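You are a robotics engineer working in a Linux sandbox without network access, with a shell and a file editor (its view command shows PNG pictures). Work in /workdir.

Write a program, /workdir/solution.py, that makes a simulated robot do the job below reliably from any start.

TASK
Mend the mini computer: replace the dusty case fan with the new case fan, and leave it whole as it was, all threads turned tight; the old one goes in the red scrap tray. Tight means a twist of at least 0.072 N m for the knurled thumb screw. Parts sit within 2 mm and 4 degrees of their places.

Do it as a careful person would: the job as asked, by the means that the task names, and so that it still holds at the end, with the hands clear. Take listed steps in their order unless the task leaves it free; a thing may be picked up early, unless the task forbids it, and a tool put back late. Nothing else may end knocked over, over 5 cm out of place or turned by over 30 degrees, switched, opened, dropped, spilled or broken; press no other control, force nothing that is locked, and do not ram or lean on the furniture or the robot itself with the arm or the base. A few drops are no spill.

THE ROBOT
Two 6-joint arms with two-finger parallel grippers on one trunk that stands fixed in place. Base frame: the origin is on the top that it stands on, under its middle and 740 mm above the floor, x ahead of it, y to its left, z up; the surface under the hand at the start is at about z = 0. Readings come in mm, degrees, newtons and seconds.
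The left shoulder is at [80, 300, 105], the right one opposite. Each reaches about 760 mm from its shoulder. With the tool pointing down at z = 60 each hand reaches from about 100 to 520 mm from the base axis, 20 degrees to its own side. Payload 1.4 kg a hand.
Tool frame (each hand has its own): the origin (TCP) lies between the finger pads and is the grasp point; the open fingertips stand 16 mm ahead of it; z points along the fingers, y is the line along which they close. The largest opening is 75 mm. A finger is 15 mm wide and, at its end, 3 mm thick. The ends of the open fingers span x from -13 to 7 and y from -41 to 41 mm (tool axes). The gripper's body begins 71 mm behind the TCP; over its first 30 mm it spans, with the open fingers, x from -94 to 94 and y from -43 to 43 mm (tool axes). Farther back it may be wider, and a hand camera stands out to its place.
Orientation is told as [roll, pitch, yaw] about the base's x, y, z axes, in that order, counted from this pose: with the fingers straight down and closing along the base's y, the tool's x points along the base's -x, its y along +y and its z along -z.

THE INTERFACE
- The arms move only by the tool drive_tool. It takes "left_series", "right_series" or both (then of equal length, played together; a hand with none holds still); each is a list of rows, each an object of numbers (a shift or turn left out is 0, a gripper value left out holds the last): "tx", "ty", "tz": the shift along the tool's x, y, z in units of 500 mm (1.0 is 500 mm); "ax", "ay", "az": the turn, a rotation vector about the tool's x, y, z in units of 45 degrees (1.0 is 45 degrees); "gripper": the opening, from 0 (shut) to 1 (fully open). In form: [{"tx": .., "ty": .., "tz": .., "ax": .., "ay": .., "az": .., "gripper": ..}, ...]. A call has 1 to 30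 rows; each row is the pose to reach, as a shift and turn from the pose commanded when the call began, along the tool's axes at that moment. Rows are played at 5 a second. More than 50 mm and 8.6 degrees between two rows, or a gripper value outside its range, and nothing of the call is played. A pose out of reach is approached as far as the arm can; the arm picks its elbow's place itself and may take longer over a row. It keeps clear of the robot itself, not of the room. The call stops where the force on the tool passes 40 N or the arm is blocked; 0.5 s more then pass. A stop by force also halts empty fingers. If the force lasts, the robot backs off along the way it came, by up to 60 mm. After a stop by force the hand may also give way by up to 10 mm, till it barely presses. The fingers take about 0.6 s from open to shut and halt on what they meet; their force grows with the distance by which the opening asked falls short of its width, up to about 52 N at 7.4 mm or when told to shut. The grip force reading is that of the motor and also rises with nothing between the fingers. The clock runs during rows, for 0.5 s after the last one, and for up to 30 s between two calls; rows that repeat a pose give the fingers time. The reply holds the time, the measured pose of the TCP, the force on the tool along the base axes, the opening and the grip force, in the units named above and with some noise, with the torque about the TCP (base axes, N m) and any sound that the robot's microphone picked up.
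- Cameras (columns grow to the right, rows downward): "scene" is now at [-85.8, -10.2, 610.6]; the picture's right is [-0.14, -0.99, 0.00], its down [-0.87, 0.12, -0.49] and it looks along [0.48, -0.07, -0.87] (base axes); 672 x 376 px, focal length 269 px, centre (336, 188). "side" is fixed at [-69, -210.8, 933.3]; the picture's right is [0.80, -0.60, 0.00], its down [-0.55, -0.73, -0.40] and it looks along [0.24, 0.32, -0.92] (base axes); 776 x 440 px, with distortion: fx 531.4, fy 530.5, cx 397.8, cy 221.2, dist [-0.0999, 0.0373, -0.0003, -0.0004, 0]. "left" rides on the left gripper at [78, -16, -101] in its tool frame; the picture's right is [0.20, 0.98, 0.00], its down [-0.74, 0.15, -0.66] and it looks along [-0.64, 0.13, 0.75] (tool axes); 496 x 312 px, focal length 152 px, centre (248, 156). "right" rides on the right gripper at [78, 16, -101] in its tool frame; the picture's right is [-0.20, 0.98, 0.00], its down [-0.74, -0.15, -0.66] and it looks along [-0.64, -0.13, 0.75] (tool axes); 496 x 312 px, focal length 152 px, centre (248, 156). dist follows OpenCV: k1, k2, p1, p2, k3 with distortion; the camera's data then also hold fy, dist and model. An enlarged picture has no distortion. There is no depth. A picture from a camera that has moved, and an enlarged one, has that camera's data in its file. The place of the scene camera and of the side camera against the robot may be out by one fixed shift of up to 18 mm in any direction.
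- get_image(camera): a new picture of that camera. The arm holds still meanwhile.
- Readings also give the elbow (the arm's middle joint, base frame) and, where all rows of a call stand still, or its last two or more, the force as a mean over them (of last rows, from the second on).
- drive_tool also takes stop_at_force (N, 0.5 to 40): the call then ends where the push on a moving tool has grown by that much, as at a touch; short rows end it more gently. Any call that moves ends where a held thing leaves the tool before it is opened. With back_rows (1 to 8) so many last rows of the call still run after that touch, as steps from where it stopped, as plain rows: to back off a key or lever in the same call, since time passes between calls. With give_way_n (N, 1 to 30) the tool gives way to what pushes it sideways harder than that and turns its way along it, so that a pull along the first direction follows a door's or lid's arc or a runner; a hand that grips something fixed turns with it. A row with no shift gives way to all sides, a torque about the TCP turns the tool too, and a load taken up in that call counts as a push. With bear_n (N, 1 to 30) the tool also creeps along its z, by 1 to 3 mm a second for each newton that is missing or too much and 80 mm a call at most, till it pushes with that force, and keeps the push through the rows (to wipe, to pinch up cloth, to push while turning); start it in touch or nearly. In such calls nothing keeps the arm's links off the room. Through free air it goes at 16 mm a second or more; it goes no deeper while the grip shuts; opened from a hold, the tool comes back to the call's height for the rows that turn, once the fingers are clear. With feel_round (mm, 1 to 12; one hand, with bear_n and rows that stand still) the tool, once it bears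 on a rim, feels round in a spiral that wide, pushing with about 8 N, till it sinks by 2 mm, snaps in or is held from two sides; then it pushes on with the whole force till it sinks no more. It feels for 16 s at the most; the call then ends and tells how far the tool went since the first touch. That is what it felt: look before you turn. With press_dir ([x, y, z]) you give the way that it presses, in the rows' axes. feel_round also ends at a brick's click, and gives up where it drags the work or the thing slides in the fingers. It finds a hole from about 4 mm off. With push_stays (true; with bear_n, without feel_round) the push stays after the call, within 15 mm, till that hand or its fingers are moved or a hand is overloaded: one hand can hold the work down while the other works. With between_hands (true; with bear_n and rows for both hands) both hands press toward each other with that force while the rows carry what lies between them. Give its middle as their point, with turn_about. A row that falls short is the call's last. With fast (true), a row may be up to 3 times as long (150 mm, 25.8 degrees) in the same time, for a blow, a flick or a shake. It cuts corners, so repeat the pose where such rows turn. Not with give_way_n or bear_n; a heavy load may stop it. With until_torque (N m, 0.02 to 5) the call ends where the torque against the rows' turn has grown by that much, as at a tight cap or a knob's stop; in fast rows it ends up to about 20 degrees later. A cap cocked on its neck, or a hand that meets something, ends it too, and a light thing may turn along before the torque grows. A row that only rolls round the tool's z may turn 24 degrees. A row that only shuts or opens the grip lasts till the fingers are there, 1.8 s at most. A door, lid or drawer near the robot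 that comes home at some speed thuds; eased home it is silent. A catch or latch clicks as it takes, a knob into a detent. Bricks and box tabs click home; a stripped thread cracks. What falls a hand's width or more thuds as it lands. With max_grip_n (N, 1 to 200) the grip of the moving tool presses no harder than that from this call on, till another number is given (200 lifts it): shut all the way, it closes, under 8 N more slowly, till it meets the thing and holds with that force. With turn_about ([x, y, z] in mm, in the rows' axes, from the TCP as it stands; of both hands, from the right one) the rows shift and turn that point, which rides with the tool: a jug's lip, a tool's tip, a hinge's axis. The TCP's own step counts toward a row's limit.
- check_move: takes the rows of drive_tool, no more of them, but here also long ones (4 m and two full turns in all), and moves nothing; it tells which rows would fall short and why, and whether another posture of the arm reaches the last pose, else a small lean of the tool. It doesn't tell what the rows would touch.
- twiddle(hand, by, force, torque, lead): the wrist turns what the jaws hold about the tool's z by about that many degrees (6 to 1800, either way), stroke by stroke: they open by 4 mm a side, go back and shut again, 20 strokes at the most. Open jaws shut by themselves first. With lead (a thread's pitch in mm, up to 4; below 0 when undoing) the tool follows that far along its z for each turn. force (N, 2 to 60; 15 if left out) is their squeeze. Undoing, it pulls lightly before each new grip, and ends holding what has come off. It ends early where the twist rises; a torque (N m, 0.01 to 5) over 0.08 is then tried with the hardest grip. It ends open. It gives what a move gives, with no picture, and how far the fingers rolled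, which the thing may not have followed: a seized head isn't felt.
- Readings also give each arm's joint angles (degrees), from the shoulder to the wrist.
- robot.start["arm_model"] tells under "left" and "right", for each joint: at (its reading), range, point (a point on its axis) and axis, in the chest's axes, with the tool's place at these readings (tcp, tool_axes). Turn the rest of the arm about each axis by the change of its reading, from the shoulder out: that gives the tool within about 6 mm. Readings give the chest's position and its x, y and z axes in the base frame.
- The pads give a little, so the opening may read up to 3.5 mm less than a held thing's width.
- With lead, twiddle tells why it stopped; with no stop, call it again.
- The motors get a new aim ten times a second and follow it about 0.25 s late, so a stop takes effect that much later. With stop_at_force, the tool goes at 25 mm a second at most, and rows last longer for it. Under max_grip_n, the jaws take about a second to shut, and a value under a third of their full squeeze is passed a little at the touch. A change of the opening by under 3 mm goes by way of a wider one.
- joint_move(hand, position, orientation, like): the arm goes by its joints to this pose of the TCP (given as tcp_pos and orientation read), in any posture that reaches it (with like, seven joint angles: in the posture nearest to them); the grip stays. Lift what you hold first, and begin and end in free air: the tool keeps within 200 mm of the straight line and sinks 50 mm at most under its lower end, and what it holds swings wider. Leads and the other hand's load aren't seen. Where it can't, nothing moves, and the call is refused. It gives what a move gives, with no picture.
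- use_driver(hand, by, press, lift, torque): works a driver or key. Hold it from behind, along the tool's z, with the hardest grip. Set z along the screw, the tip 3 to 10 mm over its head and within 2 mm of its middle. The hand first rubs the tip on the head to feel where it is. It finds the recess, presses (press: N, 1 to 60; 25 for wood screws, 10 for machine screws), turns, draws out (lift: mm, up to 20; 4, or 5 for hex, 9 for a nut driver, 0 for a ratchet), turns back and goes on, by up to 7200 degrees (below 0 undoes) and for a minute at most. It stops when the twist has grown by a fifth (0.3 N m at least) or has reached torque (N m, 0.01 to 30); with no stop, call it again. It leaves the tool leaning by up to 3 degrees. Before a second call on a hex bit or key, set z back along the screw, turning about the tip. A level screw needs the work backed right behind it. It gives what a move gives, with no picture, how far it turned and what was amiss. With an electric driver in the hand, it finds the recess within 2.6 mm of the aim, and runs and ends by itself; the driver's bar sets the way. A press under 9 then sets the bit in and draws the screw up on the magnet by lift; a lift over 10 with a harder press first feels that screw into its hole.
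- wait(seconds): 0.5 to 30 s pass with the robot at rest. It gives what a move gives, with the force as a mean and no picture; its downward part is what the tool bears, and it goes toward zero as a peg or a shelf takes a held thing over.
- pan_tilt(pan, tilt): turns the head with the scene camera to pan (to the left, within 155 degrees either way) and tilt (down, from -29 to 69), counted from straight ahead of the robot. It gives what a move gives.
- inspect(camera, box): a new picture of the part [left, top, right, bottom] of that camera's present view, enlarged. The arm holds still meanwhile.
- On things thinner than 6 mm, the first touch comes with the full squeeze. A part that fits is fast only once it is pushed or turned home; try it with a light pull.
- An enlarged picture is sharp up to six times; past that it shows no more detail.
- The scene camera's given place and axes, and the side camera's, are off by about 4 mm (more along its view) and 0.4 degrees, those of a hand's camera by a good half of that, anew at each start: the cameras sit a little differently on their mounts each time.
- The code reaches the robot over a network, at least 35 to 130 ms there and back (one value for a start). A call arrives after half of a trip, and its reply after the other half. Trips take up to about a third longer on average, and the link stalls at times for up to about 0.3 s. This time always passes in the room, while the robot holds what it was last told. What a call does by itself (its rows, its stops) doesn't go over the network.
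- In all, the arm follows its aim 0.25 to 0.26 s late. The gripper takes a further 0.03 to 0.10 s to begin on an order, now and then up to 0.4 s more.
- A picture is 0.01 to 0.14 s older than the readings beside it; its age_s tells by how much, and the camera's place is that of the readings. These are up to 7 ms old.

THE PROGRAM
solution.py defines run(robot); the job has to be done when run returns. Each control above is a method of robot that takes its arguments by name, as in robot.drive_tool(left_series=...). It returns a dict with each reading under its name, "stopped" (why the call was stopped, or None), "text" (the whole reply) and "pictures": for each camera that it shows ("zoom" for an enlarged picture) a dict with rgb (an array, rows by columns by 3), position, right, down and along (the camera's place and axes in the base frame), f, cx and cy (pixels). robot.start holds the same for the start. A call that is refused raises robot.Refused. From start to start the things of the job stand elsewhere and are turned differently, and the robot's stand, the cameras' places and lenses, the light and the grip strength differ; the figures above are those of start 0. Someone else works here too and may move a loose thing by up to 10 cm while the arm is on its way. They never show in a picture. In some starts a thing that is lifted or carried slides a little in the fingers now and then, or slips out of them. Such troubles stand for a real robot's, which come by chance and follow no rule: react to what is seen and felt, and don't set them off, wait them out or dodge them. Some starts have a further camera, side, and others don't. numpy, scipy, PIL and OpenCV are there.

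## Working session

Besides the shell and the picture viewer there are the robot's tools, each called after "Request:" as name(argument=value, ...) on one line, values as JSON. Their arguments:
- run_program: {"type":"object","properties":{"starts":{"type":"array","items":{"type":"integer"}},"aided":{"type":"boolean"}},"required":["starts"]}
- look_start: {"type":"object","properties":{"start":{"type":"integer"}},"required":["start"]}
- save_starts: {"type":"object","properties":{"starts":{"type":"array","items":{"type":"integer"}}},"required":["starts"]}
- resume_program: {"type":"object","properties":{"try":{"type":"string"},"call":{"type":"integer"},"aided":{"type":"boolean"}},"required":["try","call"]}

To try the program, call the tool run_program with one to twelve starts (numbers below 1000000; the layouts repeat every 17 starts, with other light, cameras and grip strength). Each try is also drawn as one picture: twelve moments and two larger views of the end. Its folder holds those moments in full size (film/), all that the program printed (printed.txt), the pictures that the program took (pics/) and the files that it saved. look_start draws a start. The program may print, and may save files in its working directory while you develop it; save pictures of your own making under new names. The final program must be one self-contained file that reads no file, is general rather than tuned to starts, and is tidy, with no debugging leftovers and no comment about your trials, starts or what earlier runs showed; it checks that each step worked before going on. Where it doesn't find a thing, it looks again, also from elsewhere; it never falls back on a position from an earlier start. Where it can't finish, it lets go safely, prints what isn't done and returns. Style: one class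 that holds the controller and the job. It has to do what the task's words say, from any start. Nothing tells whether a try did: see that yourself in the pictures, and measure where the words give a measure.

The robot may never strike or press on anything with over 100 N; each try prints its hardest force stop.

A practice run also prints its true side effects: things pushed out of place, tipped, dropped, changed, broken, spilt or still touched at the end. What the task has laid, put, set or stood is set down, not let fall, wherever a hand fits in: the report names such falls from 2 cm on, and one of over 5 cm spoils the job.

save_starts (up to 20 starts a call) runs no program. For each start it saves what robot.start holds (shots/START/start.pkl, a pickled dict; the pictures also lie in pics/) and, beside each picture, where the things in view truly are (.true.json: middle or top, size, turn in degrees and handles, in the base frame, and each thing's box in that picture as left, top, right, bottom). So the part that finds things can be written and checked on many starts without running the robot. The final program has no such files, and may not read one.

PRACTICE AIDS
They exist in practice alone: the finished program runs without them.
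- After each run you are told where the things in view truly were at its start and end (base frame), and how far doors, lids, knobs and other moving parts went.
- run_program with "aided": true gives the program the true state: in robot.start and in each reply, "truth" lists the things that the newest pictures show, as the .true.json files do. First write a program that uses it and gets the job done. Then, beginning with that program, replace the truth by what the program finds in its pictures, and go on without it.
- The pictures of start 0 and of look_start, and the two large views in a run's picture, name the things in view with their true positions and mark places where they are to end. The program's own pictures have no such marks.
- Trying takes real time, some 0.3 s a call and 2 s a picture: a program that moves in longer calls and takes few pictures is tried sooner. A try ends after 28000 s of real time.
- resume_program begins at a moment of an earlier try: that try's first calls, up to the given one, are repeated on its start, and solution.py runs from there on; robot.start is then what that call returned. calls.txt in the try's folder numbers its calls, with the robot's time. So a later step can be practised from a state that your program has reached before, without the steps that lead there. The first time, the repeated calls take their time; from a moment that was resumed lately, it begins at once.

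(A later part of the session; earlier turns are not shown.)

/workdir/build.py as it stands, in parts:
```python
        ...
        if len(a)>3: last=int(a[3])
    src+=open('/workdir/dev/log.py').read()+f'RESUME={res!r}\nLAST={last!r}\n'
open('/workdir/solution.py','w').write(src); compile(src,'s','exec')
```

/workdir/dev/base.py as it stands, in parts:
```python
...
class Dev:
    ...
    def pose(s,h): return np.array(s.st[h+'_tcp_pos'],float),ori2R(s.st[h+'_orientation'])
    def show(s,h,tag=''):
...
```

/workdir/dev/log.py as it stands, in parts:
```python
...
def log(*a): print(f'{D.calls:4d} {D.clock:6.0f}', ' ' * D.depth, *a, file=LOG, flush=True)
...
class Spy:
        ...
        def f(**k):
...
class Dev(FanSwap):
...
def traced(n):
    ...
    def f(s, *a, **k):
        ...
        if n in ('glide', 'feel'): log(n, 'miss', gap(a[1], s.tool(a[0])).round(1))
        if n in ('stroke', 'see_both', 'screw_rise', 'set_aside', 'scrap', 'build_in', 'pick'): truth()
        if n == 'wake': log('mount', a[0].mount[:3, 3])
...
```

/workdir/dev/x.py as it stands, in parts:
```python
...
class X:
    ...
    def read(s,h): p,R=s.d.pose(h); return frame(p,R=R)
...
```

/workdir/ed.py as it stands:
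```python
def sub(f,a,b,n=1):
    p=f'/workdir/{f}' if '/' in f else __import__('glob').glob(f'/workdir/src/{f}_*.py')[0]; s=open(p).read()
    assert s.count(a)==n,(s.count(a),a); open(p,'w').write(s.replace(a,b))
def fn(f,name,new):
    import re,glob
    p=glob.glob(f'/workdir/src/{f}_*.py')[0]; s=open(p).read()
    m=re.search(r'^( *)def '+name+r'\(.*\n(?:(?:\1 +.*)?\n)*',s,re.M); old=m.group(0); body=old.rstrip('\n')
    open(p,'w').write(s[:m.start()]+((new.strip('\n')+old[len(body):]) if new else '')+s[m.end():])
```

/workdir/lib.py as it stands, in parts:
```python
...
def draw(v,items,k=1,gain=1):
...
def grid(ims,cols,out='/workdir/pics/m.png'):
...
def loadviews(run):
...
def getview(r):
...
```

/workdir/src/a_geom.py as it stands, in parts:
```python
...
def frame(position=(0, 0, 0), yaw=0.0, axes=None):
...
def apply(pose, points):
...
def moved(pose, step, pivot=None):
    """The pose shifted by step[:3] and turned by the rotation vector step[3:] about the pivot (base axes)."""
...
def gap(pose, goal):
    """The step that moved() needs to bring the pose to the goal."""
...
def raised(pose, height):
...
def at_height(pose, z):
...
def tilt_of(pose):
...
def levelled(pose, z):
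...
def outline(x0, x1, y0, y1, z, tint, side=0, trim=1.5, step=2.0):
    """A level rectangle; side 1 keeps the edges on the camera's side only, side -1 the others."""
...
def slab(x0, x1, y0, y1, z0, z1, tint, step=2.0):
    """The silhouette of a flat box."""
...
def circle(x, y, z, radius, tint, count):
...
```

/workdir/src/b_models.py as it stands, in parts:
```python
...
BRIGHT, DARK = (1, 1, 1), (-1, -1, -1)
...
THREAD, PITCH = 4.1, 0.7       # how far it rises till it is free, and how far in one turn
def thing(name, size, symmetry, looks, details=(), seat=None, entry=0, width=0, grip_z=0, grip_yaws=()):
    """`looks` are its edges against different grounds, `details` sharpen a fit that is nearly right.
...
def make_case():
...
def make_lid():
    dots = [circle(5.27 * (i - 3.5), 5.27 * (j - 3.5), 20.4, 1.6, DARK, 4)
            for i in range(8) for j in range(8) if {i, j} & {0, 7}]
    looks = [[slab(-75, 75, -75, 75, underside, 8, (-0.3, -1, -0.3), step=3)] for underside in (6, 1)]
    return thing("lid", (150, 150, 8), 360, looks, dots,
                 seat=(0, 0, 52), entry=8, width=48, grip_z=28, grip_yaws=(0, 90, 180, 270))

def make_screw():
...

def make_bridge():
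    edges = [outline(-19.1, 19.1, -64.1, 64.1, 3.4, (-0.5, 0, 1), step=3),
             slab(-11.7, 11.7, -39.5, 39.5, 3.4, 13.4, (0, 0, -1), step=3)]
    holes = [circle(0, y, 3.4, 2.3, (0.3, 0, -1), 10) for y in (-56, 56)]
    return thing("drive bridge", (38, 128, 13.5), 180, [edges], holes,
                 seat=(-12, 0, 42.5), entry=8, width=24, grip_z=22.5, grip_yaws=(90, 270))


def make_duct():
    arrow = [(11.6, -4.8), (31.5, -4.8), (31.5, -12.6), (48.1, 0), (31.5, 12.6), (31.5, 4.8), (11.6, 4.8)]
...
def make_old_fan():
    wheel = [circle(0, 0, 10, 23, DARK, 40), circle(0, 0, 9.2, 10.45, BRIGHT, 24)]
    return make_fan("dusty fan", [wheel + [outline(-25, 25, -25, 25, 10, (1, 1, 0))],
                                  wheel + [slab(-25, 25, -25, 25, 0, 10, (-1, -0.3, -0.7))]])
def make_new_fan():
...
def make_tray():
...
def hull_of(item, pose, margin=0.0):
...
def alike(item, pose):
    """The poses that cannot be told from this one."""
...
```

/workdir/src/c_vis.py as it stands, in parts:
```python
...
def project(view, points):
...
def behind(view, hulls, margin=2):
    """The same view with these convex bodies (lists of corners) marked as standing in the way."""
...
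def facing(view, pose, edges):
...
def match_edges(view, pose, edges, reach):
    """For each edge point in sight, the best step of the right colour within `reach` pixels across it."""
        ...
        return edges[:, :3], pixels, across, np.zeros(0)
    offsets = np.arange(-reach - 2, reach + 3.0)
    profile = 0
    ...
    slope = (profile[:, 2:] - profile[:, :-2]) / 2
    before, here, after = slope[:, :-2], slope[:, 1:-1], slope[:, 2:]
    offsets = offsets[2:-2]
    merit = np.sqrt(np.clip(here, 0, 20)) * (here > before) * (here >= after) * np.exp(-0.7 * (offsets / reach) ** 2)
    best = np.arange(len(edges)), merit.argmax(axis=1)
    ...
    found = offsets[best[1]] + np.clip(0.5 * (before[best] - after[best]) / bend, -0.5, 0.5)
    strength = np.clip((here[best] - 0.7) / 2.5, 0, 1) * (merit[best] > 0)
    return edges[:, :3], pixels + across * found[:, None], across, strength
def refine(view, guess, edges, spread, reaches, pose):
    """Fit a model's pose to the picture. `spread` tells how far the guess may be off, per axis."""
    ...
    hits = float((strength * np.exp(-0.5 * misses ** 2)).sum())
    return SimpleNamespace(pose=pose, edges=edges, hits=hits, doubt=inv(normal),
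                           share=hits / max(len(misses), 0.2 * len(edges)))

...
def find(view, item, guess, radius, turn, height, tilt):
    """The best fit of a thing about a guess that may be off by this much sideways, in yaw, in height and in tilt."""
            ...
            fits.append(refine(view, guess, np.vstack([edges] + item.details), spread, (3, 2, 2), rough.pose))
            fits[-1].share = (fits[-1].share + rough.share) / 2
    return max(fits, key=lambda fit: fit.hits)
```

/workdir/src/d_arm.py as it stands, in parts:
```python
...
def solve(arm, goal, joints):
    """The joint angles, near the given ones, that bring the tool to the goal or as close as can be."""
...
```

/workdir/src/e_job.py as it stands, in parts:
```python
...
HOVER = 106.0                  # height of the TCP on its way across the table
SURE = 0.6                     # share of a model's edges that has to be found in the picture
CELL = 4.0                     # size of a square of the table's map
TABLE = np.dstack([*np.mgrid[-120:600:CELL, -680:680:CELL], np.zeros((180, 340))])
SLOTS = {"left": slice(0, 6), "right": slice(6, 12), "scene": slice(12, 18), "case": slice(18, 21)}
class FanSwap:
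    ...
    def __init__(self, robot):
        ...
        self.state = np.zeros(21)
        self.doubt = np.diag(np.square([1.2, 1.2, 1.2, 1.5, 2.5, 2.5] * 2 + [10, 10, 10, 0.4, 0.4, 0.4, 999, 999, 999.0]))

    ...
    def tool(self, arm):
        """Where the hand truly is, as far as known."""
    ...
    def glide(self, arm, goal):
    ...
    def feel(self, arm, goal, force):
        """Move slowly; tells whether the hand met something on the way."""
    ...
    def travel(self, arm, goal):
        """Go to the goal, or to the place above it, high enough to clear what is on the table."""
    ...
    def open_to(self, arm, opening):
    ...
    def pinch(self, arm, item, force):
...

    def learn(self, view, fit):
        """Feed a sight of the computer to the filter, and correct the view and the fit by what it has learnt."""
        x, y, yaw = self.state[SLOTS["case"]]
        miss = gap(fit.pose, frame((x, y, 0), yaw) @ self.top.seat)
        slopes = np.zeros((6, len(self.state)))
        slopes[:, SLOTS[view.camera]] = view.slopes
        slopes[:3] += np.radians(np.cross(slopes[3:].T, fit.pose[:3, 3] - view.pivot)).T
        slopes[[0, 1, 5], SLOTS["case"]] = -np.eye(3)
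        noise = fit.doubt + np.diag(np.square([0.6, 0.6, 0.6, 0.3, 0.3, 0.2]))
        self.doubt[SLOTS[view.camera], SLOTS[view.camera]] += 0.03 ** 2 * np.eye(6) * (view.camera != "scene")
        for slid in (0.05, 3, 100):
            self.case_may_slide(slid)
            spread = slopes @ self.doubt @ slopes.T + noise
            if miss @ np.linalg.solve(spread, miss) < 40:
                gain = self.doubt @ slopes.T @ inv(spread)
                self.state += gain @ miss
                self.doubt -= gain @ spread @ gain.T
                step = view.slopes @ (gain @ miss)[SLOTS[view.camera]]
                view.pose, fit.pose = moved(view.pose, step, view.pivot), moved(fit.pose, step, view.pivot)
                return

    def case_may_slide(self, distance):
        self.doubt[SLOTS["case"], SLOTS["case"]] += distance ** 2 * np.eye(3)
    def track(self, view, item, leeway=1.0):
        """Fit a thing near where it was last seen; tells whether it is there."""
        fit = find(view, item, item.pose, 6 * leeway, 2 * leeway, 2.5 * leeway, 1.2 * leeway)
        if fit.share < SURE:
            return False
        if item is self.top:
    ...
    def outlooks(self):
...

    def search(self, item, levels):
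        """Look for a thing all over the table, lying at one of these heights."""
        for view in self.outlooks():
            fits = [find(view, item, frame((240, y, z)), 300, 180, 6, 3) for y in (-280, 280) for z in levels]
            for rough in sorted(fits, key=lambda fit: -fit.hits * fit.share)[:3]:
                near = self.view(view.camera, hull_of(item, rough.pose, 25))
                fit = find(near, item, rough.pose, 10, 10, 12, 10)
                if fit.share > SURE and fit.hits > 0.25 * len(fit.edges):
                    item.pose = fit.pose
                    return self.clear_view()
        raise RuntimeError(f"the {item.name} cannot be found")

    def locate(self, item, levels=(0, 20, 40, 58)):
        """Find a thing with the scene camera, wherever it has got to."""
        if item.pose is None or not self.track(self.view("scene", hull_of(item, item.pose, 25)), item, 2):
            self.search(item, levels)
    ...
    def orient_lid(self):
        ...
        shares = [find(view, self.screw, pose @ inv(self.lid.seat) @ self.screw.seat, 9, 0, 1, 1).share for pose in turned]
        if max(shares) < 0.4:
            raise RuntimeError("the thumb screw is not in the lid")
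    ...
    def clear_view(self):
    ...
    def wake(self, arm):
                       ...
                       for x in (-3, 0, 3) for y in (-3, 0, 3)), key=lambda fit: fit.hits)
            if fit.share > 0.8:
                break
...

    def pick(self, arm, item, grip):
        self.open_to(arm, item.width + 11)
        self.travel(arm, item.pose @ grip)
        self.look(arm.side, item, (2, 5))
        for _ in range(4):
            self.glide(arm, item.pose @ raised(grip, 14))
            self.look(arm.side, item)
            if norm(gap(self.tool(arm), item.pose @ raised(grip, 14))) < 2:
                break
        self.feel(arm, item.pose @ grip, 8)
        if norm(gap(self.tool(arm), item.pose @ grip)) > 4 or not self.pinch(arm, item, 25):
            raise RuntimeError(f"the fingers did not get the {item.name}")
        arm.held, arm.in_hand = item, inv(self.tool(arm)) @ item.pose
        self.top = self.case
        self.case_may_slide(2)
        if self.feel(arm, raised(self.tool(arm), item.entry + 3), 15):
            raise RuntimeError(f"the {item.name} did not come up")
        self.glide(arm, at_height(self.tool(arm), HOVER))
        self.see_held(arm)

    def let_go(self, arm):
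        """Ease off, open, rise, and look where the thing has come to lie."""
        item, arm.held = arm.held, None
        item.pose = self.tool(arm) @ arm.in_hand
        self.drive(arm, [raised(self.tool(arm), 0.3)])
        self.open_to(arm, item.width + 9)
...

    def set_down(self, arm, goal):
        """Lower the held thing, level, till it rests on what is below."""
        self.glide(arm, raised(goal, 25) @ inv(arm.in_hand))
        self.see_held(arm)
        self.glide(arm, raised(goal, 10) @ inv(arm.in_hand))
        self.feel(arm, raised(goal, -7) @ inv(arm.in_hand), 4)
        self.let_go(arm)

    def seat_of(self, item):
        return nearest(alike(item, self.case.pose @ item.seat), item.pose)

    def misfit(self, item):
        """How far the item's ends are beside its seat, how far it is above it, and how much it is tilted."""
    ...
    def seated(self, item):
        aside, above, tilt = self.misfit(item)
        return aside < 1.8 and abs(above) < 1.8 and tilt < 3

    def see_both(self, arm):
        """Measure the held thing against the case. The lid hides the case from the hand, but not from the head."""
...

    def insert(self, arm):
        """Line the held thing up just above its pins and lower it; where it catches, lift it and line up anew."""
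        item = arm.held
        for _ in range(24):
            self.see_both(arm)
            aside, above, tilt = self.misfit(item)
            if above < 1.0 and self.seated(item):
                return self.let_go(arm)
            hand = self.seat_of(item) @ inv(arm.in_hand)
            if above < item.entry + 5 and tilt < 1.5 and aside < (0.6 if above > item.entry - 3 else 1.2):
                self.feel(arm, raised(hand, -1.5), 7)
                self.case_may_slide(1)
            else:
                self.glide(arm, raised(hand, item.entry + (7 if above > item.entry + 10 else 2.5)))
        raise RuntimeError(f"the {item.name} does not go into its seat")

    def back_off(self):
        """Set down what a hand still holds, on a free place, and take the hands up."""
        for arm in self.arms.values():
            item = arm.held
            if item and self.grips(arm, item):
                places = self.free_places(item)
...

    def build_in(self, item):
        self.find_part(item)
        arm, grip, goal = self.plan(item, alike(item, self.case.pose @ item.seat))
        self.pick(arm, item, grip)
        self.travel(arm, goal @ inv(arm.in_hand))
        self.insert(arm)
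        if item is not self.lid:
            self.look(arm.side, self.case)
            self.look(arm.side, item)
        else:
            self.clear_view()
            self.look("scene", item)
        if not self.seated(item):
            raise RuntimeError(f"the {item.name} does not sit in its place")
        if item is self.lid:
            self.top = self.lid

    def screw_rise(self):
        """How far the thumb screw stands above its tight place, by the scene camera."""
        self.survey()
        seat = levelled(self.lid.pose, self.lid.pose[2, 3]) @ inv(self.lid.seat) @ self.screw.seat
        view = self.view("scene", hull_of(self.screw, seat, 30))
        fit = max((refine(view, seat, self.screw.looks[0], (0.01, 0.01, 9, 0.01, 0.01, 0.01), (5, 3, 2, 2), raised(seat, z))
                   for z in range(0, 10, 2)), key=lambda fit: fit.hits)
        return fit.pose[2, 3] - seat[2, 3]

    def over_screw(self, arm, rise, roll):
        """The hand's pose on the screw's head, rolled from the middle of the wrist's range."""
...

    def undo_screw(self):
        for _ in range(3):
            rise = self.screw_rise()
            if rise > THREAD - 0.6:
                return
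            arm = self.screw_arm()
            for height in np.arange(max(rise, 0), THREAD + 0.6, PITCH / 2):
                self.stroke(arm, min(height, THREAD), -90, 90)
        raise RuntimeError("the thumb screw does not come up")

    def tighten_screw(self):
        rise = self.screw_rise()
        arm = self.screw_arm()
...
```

View /workdir/pics/m.png

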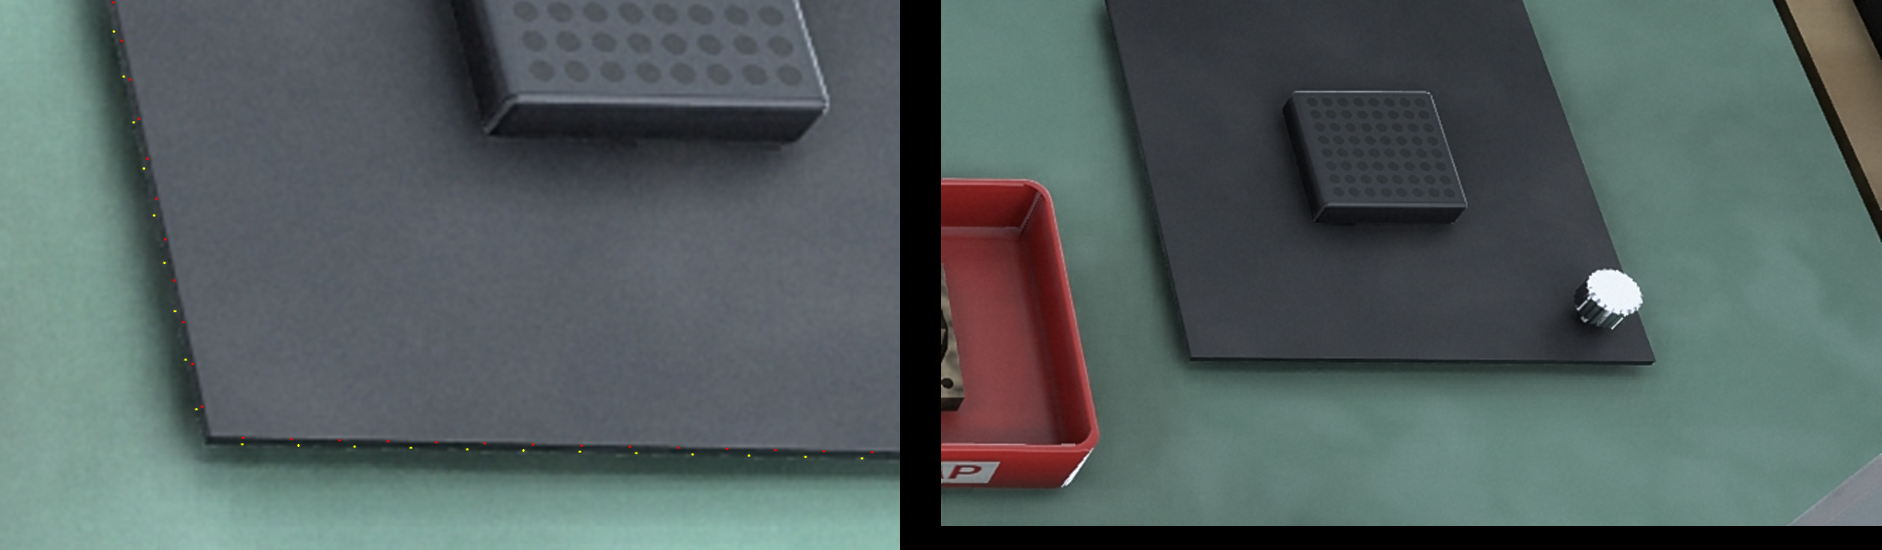

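```bash
cd /workdir && python3 - <<'EOF'
from ed import *
sub('c','np.arange(-reach - 2, reach + 3.0)','np.arange(-reach - 4, reach + 5.0)')
sub('c','''    before, here, after = slope[:, :-2], slope[:, 1:-1], slope[:, 2:]
    offsets = offsets[2:-2]
    merit = np.sqrt(np.clip(here, 0, 20))''','''    before, here, after = slope[:, 2:-4], slope[:, 3:-3], slope[:, 4:-2]
    sharp = here - np.maximum(np.maximum(slope[:, :-6], slope[:, 6:]), 0)    # the slope of a shadow does not count
    offsets = offsets[4:-4]
    merit = np.sqrt(np.clip(sharp, 0, 20))''')
sub('c','(here[best] - 0.7) / 2.5','(sharp[best] - 0.5) / 2')
sub('b','''    dots = [circle(5.27 * (i - 3.5), 5.27 * (j - 3.5), 20.4, 1.6, DARK, 4)
            for i in range(8) for j in range(8) if {i, j} & {0, 7}]
    looks = [[slab(-75, 75, -75, 75, underside, 8, (-0.3, -1, -0.3), step=3)] for underside in (6, 1)]
    return thing("lid", (150, 150, 8), 360, looks, dots,''','''    vents = [circle(5.27 * (i - 3.5), 5.27 * (j - 3.5), 20.4, 1.6, DARK, 4) for i in range(8) for j in range(8)]
    return thing("lid", (150, 150, 8), 360, [[slab(-75, 75, -75, 75, 6, 8, (-0.3, -1, -0.3), step=3)]], vents,''')
sub('c','''            fits[-1].share = (fits[-1].share + rough.share) / 2
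''','')
EOF
cat > t2.py <<'EOF'
from lib import *
import time,collections
M={t.name:t for t in (make_lid(),make_case(),make_bridge(),make_duct(),make_new_fan(),make_old_fan(),make_tray(),make_screw())}
S=collections.defaultdict(list)
for run,hi in (('019_start3',540),('019_start7',70)):
  for r in loadviews(run):
    if r.n>hi or r.args[0]>100 or 450<r.n<510 or 70<r.n<125: continue
    v=getview(r); f=find(v,M[r.name],r.guess,*r.args); k='sc' if r.pose[2,3]>500 else 'h'; d=gap(f.pose,r.fit)
    if norm(d)>1.5 or f.share<0.72: print(r.n,k,r.name,r.args[0],f'{f.share:.2f} {f.hits:.0f}',f.pose[:3,3].round(1),f'{tilt_of(f.pose):.1f} was',r.fit[:3,3].round(1))
    else: S[k,r.name].append(f.share)
    if 'fan' in r.name: S[k,'cross '+r.name].append(find(v,M['new fan' if 'dusty' in r.name else 'dusty fan'],r.guess,*r.args).share)
for k,v in S.items(): print(k,len(v),np.percentile(v,[0,10,50,100]))
EOF
python3 t2.py
```

```text
18 sc thumb screw 9 0.17 8 [345.1 -37.5  57.5] 0.4 was [335.8 -29.7  57.4]
18 sc thumb screw 9 0.33 16 [345.   81.7  56.7] 0.5 was [343.9  81.3  56.7]
18 sc thumb screw 9 0.06 3 [205.   94.7  56.9] 0.4 was [203.4  94.9  56.9]
159 sc drive bridge 12 0.62 115 [253.8  35.7  42.5] 5.7 was [253.8  35.7  42.5]
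182 h drive bridge 6 0.78 134 [135.7  49.8   1.7] 1.2 was [135.6  49.8   2. ]
235 h dusty fan 6 0.72 108 [ 245.2 -169.    30.4] 1.8 was [ 245.2 -169.    30.4]
386 sc lid 12 0.87 393 [ 287.1 -342.2    1.3] 0.2 was [ 278.9 -334.9   11.8]
392 h lid 12 0.91 388 [ 289.9 -345.7   -2.1] 1.1 was [ 289.7 -343.3    4.5]
394 h lid 6 0.93 389 [ 289.3 -345.1   -2.5] 1.3 was [ 289.3 -344.9    2.6]
408 h lid 6 0.72 295 [267.3  34.7  67.7] 0.5 was [268.8  32.8  69. ]
409 sc lid 6 0.56 73 [260.8  34.1  68.3] 3.1 was [260.8  34.1  68.3]
421 sc lid 12 0.86 391 [ 289.2 -339.2    1.3] 0.2 was [ 280.7 -331.7   12. ]
427 h lid 12 0.93 395 [ 292.3 -342.8   -2.4] 1.1 was [ 291.9 -341.4    5.3]
429 h lid 6 0.94 390 [ 291.1 -341.5   -2.7] 1.2 was [ 291.1 -342.2    2.3]
434 h lid 6 0.72 283 [ 292.6 -347.9   75. ] 3.8 was [ 292.5 -347.6   75.4]
437 sc lid 6 0.56 72 [266.9  38.3  73.7] 4.7 was [266.9  38.3  73.7]
442 h lid 6 0.74 305 [265.9  35.3  62.8] 0.2 was [268.8  36.   62.7]
445 h lid 6 0.75 311 [269.   35.9  61.8] 1.5 was [270.7  36.4  63.2]
448 h lid 6 0.68 271 [265.1  36.5  62.5] 1.5 was [269.1  37.6  62.3]
520 sc lid 12 0.23 104 [ 284.9 -343.    -2.6] 0.4 was [ 300.8 -336.1    6.2]
522 sc lid 10 0.49 221 [277.6  36.9  32.5] 1.1 was [277.6  36.9  32.5]
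523 sc thumb screw 9 0.34 16 [211.6 -26.1  31.6] 0.9 was [208.  -26.7  31.5]
523 sc thumb screw 9 0.41 20 [337.7 -30.9  29.4] 1.1 was [337.  -31.2  29.4]
523 sc thumb screw 9 0.19 9 [336.   96.   29.5] 1.0 was [343.9  86.9  29.5]
523 sc thumb screw 9 0.23 11 [212.1  96.7  31.6] 1.0 was [230.5  93.4  31.7]
529 h lid 12 0.44 181 [267.8  37.2  44.3] 0.8 was [271.1  35.   39.7]
531 h lid 6 0.38 155 [269.8  35.5  44.3] 1.7 was [270.1  33.9  41.5]
533 h lid 6 0.40 161 [267.9  35.8  43.2] 0.6 was [267.9  35.7  42.9]
535 h lid 6 0.39 161 [268.1  35.2  42.8] 0.4 was [267.9  36.1  44.6]
537 h lid 6 0.43 176 [267.7  36.1  44.1] 1.0 was [267.7  36.2  44.2]
18 sc thumb screw 9 0.30 14 [333.6  84.6  47.2] 0.3 was [332.2  85.2  47.2]
18 sc thumb screw 9 0.16 8 [334.3 194.6  47.8] 0.3 was [333.  193.8  47.8]
18 sc thumb screw 9 0.14 7 [188.8 198.3  47.6] 0.3 was [192.6 198.1  47.6]
25 h lid 30 0.69 279 [269.3 111.8  58.5] 5.8 was [272.4 111.6  49.4]
27 h lid 12 0.94 341 [261.5 104.3  60.3] 5.9 was [260.4 104.8  56.5]
44 h lid 12 0.71 91 [252.2 138.6  49.9] 0.5 was [252.2 138.6  49.9]
('sc', 'lid') 13 [0.76 0.82 0.94 0.98]
('sc', 'thumb screw') 2 [0.94 0.94 0.95 0.95]
('sc', 'scrap tray') 15 [0.98 0.98 0.99 0.99]
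('sc', 'new fan') 3 [0.93 0.94 0.98 0.98]
('sc', 'cross new fan') 3 [0.87 0.87 0.89 0.89]
('h', 'lid') 34 [0.82 0.86 0.95 0.99]
('sc', 'computer') 9 [0.92 0.92 0.93 0.93]
('h', 'drive bridge') 14 [0.78 0.78 0.81 0.87]
('sc', 'air duct') 2 [0.93 0.93 0.95 0.97]
('h', 'air duct') 21 [0.77 0.91 0.97 0.98]
('sc', 'dusty fan') 1 [0.91 0.91 0.91 0.91]
('sc', 'cross dusty fan') 1 [0.77 0.77 0.77 0.77]
('h', 'dusty fan') 4 [0.73 0.77 0.87 0.91]
('h', 'cross dusty fan') 5 [0.57 0.57 0.7  0.71]
('h', 'scrap tray') 1 [0.82 0.82 0.82 0.82]
('h', 'new fan') 13 [0.8  0.83 0.9  0.98]
('h', 'cross new fan') 13 [0.59 0.68 0.73 0.9 ]
('h', 'computer') 24 [0.85 0.85 0.91 0.96]
('sc', 'drive bridge') 1 [0.9 0.9 0.9 0.9]
```

```bash
cd /workdir && cat >> lib.py <<'EOF'
def models(): return {t.name:t for t in (make_lid(),make_case(),make_bridge(),make_duct(),make_new_fan(),make_old_fan(),make_tray(),make_screw())}
def drawfit(v,P,E,k=1,gain=1):
    im=draw(v,[],k,gain); pl,px,ac,st=match_edges(v,P,E,2)
    if len(pl):
        q=project(v,apply(P,pl)); ok=st*np.exp(-.5*((q-px)*ac).sum(1)**2)
        for u,o in zip((q+.5)*k-.5,ok): cv2.circle(im,(int(u[0]*8),int(u[1]*8)),6 if o>.6 else 10,(0,255,255) if o>.6 else (255,0,255),-1,cv2.LINE_AA,3)
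    return im
EOF
cat > show.py <<'EOF'
from lib import *
# show.py run cols scale n1 n2 ...   (F=1 refit, G=gain)
R=loadviews(sys.argv[1]); ims=[]; k=float(sys.argv[3]); G=float(os.environ.get('G',1))
for n in map(int,sys.argv[4:]):
    rs=[r for r in R if r.n==n]
    if not rs: im=cv2.resize(np.clip(cv2.imread(f'{R[0].d}/v{n:04d}.png')*G,0,255).astype(np.uint8),None,fx=k,fy=k)
    else:
        r=rs[-1]; v=getview(r); P,E=r.fit,r.edges
        if os.environ.get('F'): f=find(v,models()[r.name],r.guess,*r.args); P,E=f.pose,f.edges; print(n,f.share,P[:3,3],tilt_of(P))
        im=drawfit(v,P,E,k,G)
    cv2.putText(im,str(n),(3,14),0,0.5,(0,255,0),1); ims.append(im)
grid(ims,int(sys.argv[2]))
EOF
F=1 G=1.2 python3 show.py 019_start3 3 1.1 159 182 235 372 364 350
```

```text
159 0.617437632206295 [253.8   35.71  42.45] 5.742817076896716
182 0.7810505493504025 [135.67  49.75   1.7 ] 1.1546771933311302
235 0.717642978026993 [ 245.19 -168.97   30.37] 1.7663489411293003
372 0.7921420514907754 [254.13  35.34  54.47] 0.16744363983727067
364 0.838858201076636 [135.69  50.51  85.41] 1.0496077084284539[ WARN:0@1.229] global loadsave.cpp:275 findDecoder imread_('/workdir/runs/019_start3/v0350.png'): can't open/read file: check file path/integrity
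Traceback (most recent call last):
  File "/workdir/show.py", line 6, in <module>
    if not rs: im=cv2.resize(np.clip(cv2.imread(f'{R[0].d}/v{n:04d}.png')*G,0,255).astype(np.uint8),None,fx=k,fy=k)
                                     ~~~~~~~~~~~~~~~~~~~~~~~~~~~~~~~~~~~~^~
TypeError: unsupported operand type(s) for *: 'NoneType' and 'float'
```

View /workdir/pics/m.png

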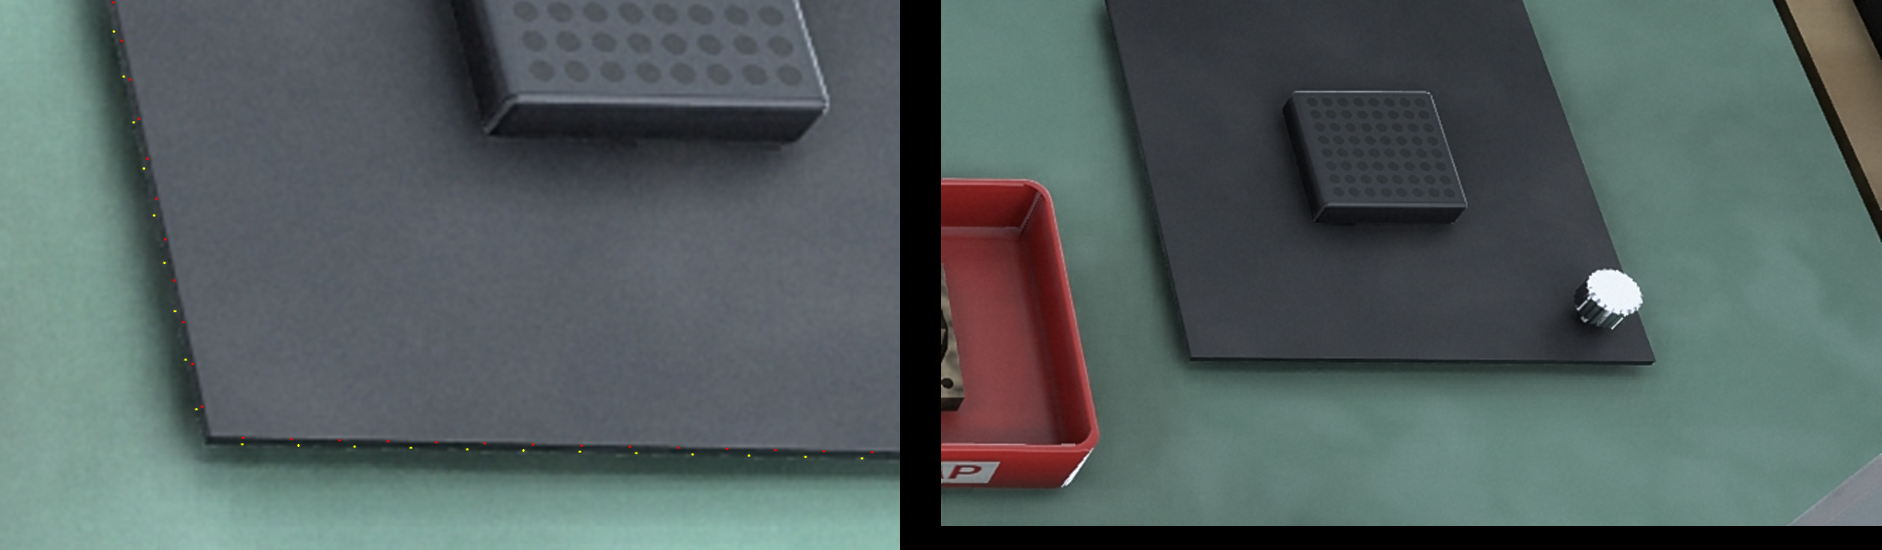

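```bash
cd /workdir && sed -i 's|^for n in map(int,sys.argv\[4:\]):|if os.path.exists("pics/m.png"): os.remove("pics/m.png")\nfor n in map(int,sys.argv[4:]):\n    while not os.path.exists(f"{R[0].d}/v{n:04d}.png") and n<3000: n+=1|' show.py && F=1 G=1.2 python3 show.py 019_start3 3 1 159 182 235 372 364 346 >/dev/null
```

```text
(no output)
```

View /workdir/pics/m.png

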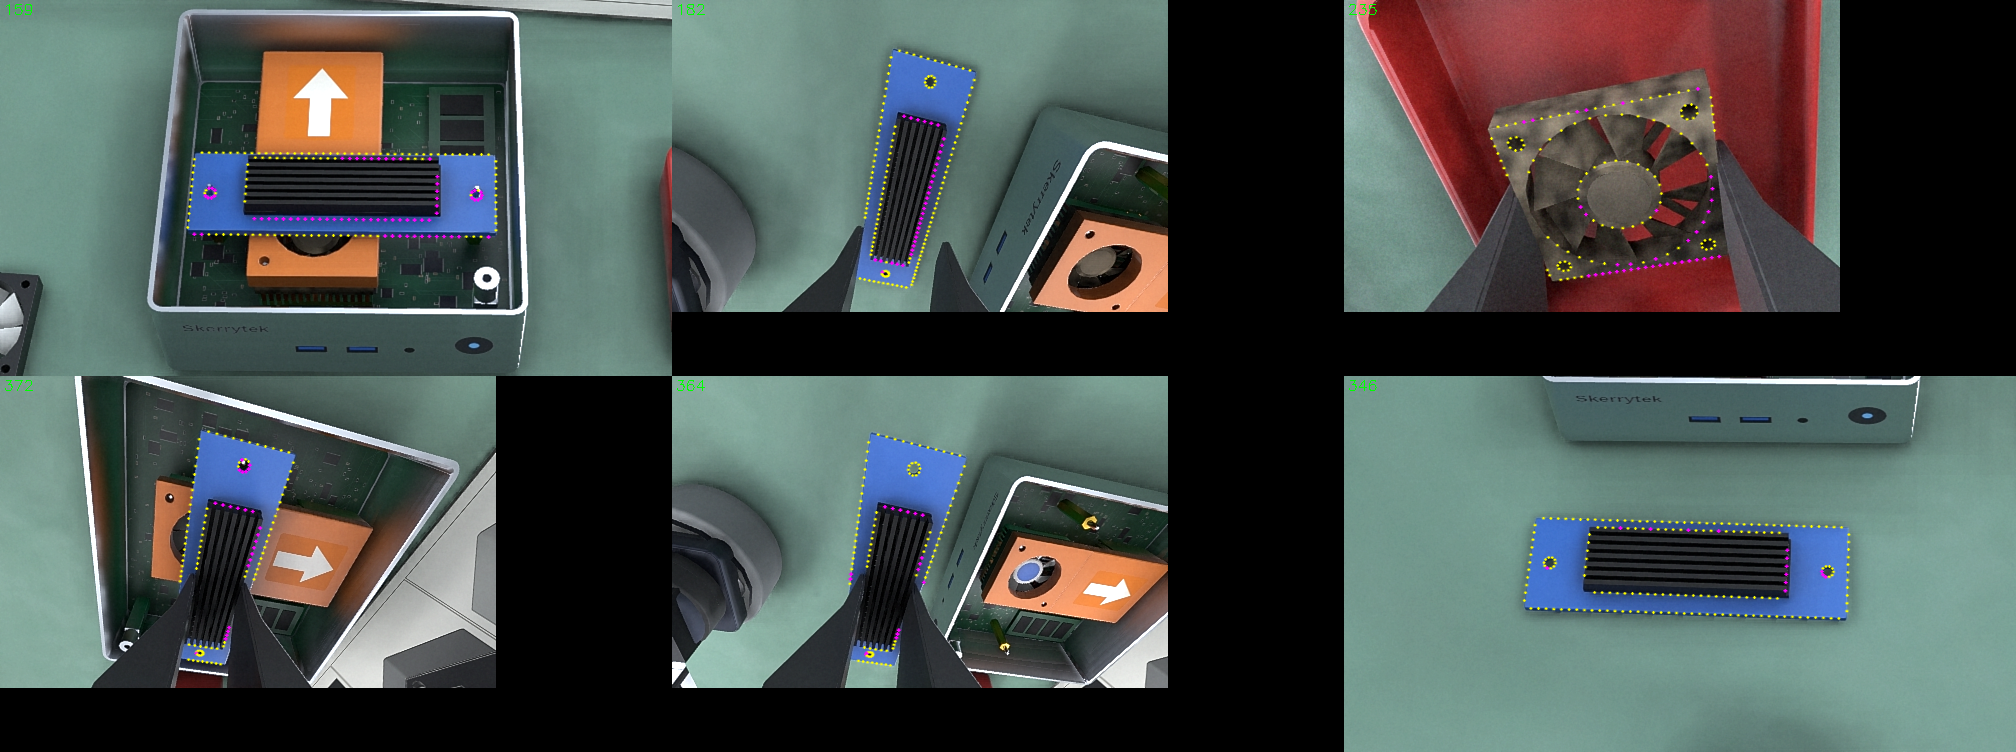

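```bash
cd /workdir && cat > t1.py <<'EOF'
from lib import *
R=[r for r in loadviews('019_start3') if r.name=='drive bridge']; V=[getview(r) for r in R]
for r in R:
    if r.n==159: r.fit=levelled(r.fit,42.5)
def E(p,z0): return np.vstack([slab(-p[0],p[0],-p[1],p[1],z0,3.4,(-0.5,0,1),step=3),outline(-p[2],p[2],-p[3],p[3],3.4,(0,0,-1),1,step=3),outline(-p[4],p[4],-p[5],p[5],p[6],(0,0,-1),-1,step=3)]+[circle(0,y,3.4,2.3,(0.3,0,-1),10) for y in (-56,56)])
def score(p): return np.array([max(refine(v,r.fit,E(p,z0),(3,3,3,2,2,2),(3,2,2),r.fit).share for z0 in (3.4,p[7])) for r,v in zip(R,V)])
p=np.array([19.1,64.1,12,40,11.7,39.7,13.4,1.4]); best=score(p).mean()
for st in (.4,.2,.1):
    for i in range(8):
        for sg in (1,-1):
            while True:
                q=p.copy(); q[i]+=sg*st; s=score(q).mean()
                if s>best+1e-4: p,best=q,s
                else: break
print(p,score(p))
EOF
python3 t1.py
```

```text
[19.4 64.1 12.  40.5 11.3 40.1 13.   1.5] [0.69 0.93 0.88 0.84 0.85 0.91 0.93 0.89 0.91 0.91 0.92 0.9  0.84 0.84 0.86 0.87 0.92]
```

```bash
cd /workdir && python3 - <<'EOF'
from ed import *
fn('b','make_bridge','''
def make_bridge():
    cooler = [outline(-12, 12, -40.4, 40.4, 3.4, (0, 0, -1), 1, step=3),
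              outline(-11.3, 11.3, -40, 40, 13, (0, 0, -1), -1, step=3)]
    looks = [cooler + [slab(-19.2, 19.2, -64.1, 64.1, z, 3.4, (-0.5, 0, 1), step=3)] for z in (3.4, 1.5)]
    holes = [circle(0, y, 3.4, 2.3, (0.3, 0, -1), 10) for y in (-56, 56)]
    return thing("drive bridge", (38, 128, 13.5), 180, looks, holes,
                 seat=(-12, 0, 42.5), entry=8, width=24, grip_z=22.5, grip_yaws=(90, 270))
''')
sub('b','outline(-25, 25, -25, 25, 10, (1, 1, 0))','outline(-25, 25, -25, 25, 10, (0, 1, 0.3))')
sub('c','''    return SimpleNamespace(pose=pose, edges=edges, hits=hits, doubt=inv(normal),
                           share=hits / max(len(misses), 0.2 * len(edges)))''','''    least = (0.25 if spread[0] < 20 else 0.6) * len(facing(view, pose, edges))    # a wide search has to see more
    return SimpleNamespace(pose=pose, edges=edges, hits=hits, doubt=inv(normal), share=hits / max(len(misses), least))''')
sub('e','''SURE = 0.6                     # share of a model's edges that has to be found in the picture
''','''FAIR, SURE = 0.6, 0.8          # shares of a model's edges found in the picture
''')
sub('e','''        if fit.share < SURE:
            raise RuntimeError(f"the {arm.side} camera''','''        if fit.share < FAIR:
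            raise RuntimeError(f"the {arm.side} camera''')
sub('e','if fit.share > 0.8:','if fit.share > SURE:')
sub('e','[1.2, 1.2, 1.2, 1.5, 2.5, 2.5]','[1.8, 1.5, 1.5, 2, 2.5, 2.5]')
fn('e','learn','''
    def learn(self, view, fit):
        """Feed a sight of the computer to the filter, and correct the view and the fit by what it has learnt."""
        own, (x, y, yaw) = SLOTS[view.camera], self.state[SLOTS["case"]]
        miss = gap(fit.pose, frame((x, y, 0), yaw) @ self.top.seat)
        slopes = np.zeros((6, len(self.state)))
        slopes[:, own] = view.slopes
        slopes[:3] += np.radians(np.cross(slopes[3:].T, fit.pose[:3, 3] - view.pivot)).T
        slopes[[0, 1, 5], SLOTS["case"]] = -np.eye(3)
        noise = fit.doubt + np.diag(np.square([0.6, 0.6, 0.6, 0.3, 0.3, 0.2])) * (1 + min(norm(miss) / 12, 2) ** 2)
        self.loosen(view.camera, 0.03 if view.camera in self.arms else 0)
        for slid in (0.05, 3, 100):
            doubt = self.doubt + np.diag([0] * 18 + [slid ** 2] * 3)
            spread = slopes @ doubt @ slopes.T + noise
            if miss @ np.linalg.solve(spread, miss) < 40:
                gain = doubt @ slopes.T @ inv(spread)
                self.state, self.doubt = self.state + gain @ miss, doubt - gain @ spread @ gain.T
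                step = view.slopes @ (gain @ miss)[own]
                view.pose, fit.pose = moved(view.pose, step, view.pivot), moved(fit.pose, step, view.pivot)
                return
        self.loosen(view.camera, 0.3)
''')
fn('e','case_may_slide','''
    def loosen(self, slot, amount):
        """Tell the filter that these values may have changed by about so much."""
        self.doubt[SLOTS[slot], SLOTS[slot]] += amount ** 2 * np.eye(len(self.state[SLOTS[slot]]))
''')
fn('e','track','''
    def sight(self, camera, item, leeways):
        """Fit a thing near where it was last seen, with growing leeway; gives the view, or None if it isn't there."""
        arm, sights = self.arms.get(camera), []
        for leeway in leeways:
            view = self.view(camera, hull_of(item, item.pose, 6 + 6 * leeway))
            if arm and arm.held and arm.held is not item:
                view = behind(view, [hull_of(arm.held, self.tool(arm) @ arm.in_hand)])
            sights.append((find(view, item, item.pose, *leeway * np.array([6, 2, 2.5, 1.2])), view))
            if sights[-1][0].share > SURE:
                break
        fit, view = max(sights, key=lambda sight: sight[0].share)
        if fit.share < FAIR:
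            return None
        if item is self.top:
            self.learn(view, fit)
            self.case.pose = fit.pose @ inv(item.seat)
        item.pose = fit.pose
        return view
''')
fn('e','look','''
    def look(self, camera, item, leeways=(1, 3)):
        view = self.sight(camera, item, leeways)
        if not view:
            raise RuntimeError(f"the {item.name} is not where it was")
        return view
''')
fn('e','search','''
    def search(self, item, levels):
        """Look for a thing all over the table, lying at one of these heights."""
        rivals = [other for other in (self.case, self.old_fan, self.new_fan) if other is not item and other.size[0] == item.size[0]]
        for view in self.outlooks():
            for z in levels:
                fits = [find(view, item, frame((240, y, z)), 300, 180, 6, 3) for y in (-280, 280)]
                for rough in sorted(fits, key=lambda fit: -fit.share):
                    near = self.view(view.camera, hull_of(item, rough.pose, 25))
                    fit, *others = [find(near, each, rough.pose, 20, 10, 12, 10) for each in [item] + rivals]
                    if fit.share > max([0.7] + [other.share for other in others]):
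                        item.pose = fit.pose
                        return self.clear_view()
        raise RuntimeError(f"the {item.name} cannot be found")
''')
sub('e','''not self.track(self.view("scene", hull_of(item, item.pose, 25)), item, 2):''','''not self.sight("scene", item, (1.5, 4)):''')
sub('e','if max(shares) < 0.4:','if max(shares) < 0.5:')
fn('e','pick','''
    def pick(self, arm, item, grip):
        self.open_to(arm, item.width + 11)
        self.travel(arm, item.pose @ grip)
        self.look(arm.side, item, (2, 5))
        for _ in range(5):
            self.glide(arm, item.pose @ raised(grip, 14))
            self.look(arm.side, item)
            if norm(gap(self.tool(arm), item.pose @ raised(grip, 14))) < 2:
                break
        self.feel(arm, item.pose @ grip, 8)
        if norm(gap(self.tool(arm), item.pose @ grip)) > 4 or not self.pinch(arm, item, 25):
            raise RuntimeError(f"the fingers did not get the {item.name}")
        arm.held, arm.in_hand = item, inv(self.tool(arm)) @ item.pose
        self.top = self.case
        self.lift(arm)
        self.glide(arm, at_height(self.tool(arm), HOVER))
        self.see_held(arm)

    def lift(self, arm):
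        """Draw the held thing gently off its pins."""
        self.loosen("case", 2)
        if self.feel(arm, raised(self.tool(arm), arm.held.entry + 3), 15):
            raise RuntimeError(f"the {arm.held.name} does not come up")
''')
fn('e','set_down','''
    def set_down(self, arm, goal):
        """Lower the held thing, level, till it rests on what is below."""
        item = arm.held
        self.glide(arm, raised(goal, 35) @ inv(arm.in_hand))
        self.see_held(arm)
        for _ in range(3):
            self.feel(arm, raised(goal, -7) @ inv(arm.in_hand), 4)
            if (self.tool(arm) @ arm.in_hand)[2, 3] < goal[2, 3] + 5:
                return self.let_go(arm)
        raise RuntimeError(f"something is in the way under the {item.name}")
''')
fn('e','see_both','''
    def over_seat(self, arm, height):
        return raised(self.seat_of(arm.held), height) @ inv(arm.in_hand)

    def see_both(self, arm):
        """Measure the held thing and the case, which the lid would hide."""
        self.see_held(arm)
        if arm.held is not self.lid:
            self.look(arm.side, self.case)
''')
fn('e','insert','''
    def insert(self, arm):
        """Line the held thing up just above its pins and lower it; where it catches, lift it and line up anew."""
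        item = arm.held
        for _ in range(6):
            self.glide(arm, self.over_seat(arm, item.entry + 8) @ frame((-40 * (item is self.lid), 0, 0)))
            self.see_held(arm)
            self.look(arm.side, self.case)
            for tolerance in np.arange(0.5, 1.2, 0.05):
                self.glide(arm, self.over_seat(arm, item.entry + 3))
                self.see_both(arm)
                if self.misfit(item)[0] < tolerance:
                    break
            self.feel(arm, self.over_seat(arm, -1.5), 7)
            self.loosen("case", 1)
            self.see_both(arm)
            if self.seated(item):
                return self.let_go(arm)
            self.lift(arm)
        raise RuntimeError(f"the {item.name} does not go into its seat")
''')
sub('e','aside < 1.8 and abs(above) < 1.8 and tilt < 3','aside < 1.8 and abs(above) < 1.8 and np.radians(tilt) * item.size.max() < 3.5')
fn('e','build_in','''
    def build_in(self, item):
        self.find_part(item)
        arm, grip, goal = self.plan(item, alike(item, self.case.pose @ item.seat))
        self.pick(arm, item, grip)
        self.travel(arm, goal @ inv(arm.in_hand) @ frame((-40 * (item is self.lid), 0, 0)))
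        self.see_held(arm)
        self.look(arm.side, self.case)
        self.insert(arm)
        if item is not self.lid:
            self.look(arm.side, self.case)
        self.look(arm.side, item)
        if not self.seated(item):
            raise RuntimeError(f"the {item.name} does not sit in its place")
        if item is self.lid:
            self.top = self.lid
''')
fn('e','screw_rise','''
    def screw_rise(self):
        """How far the thumb screw stands above its tight place, by the scene camera."""
        self.survey()
        view = self.look("scene", self.lid)
        seat = self.case.pose @ self.screw.seat
        fit = max((refine(view, seat, self.screw.looks[0], (0.01, 1, 9, 0.01, 0.01, 0.01), (6, 5, 5), raised(seat, z))
                   for z in range(0, 12, 2)), key=lambda fit: fit.hits)
        return fit.pose[2, 3] - seat[2, 3]
''')
fn('e','undo_screw','''
    def undo_screw(self):
        """Turn the screw out till it has been seen twice at the top of its thread."""
        rises = [self.screw_rise()]
        for _ in range(4):
            for height in np.arange(np.clip(rises[-1], 0, THREAD - 1), THREAD, PITCH / 2):
                self.stroke(self.screw_arm(), height, -90, 90)
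            rises.append(self.screw_rise())
            if min(rises[-2:]) > THREAD - 0.8:
                return
        raise RuntimeError("the thumb screw does not come up")
''')
import re
p='/workdir/src/e_job.py'; s=open(p).read(); s=re.sub(r'case_may_slide\(','loosen("case", ',s); open(p,'w').write(s)
sub('dev/log.py',"('stroke', 'see_both', 'screw_rise'","('stroke', 'insert', 'screw_rise'")
EOF
grep -n "track(\|SURE" src/e_job.py; python3 build.py dev; sed -i 's/^G\[.run.\](R())/import signal; signal.alarm(60); G["run"](R())/' smoke.py; python3 smoke.py 2>&1 | tail -3; tail -2 /tmp/smoke/log.txt
```

```text
4:FAIR, SURE = 0.6, 0.8          # shares of a model's edges found in the picture
165:            if sights[-1][0].share > SURE:
264:            if fit.share > SURE:
  77      0  SURVEY 
  77      0   SEARCH lid [52.00] 
```

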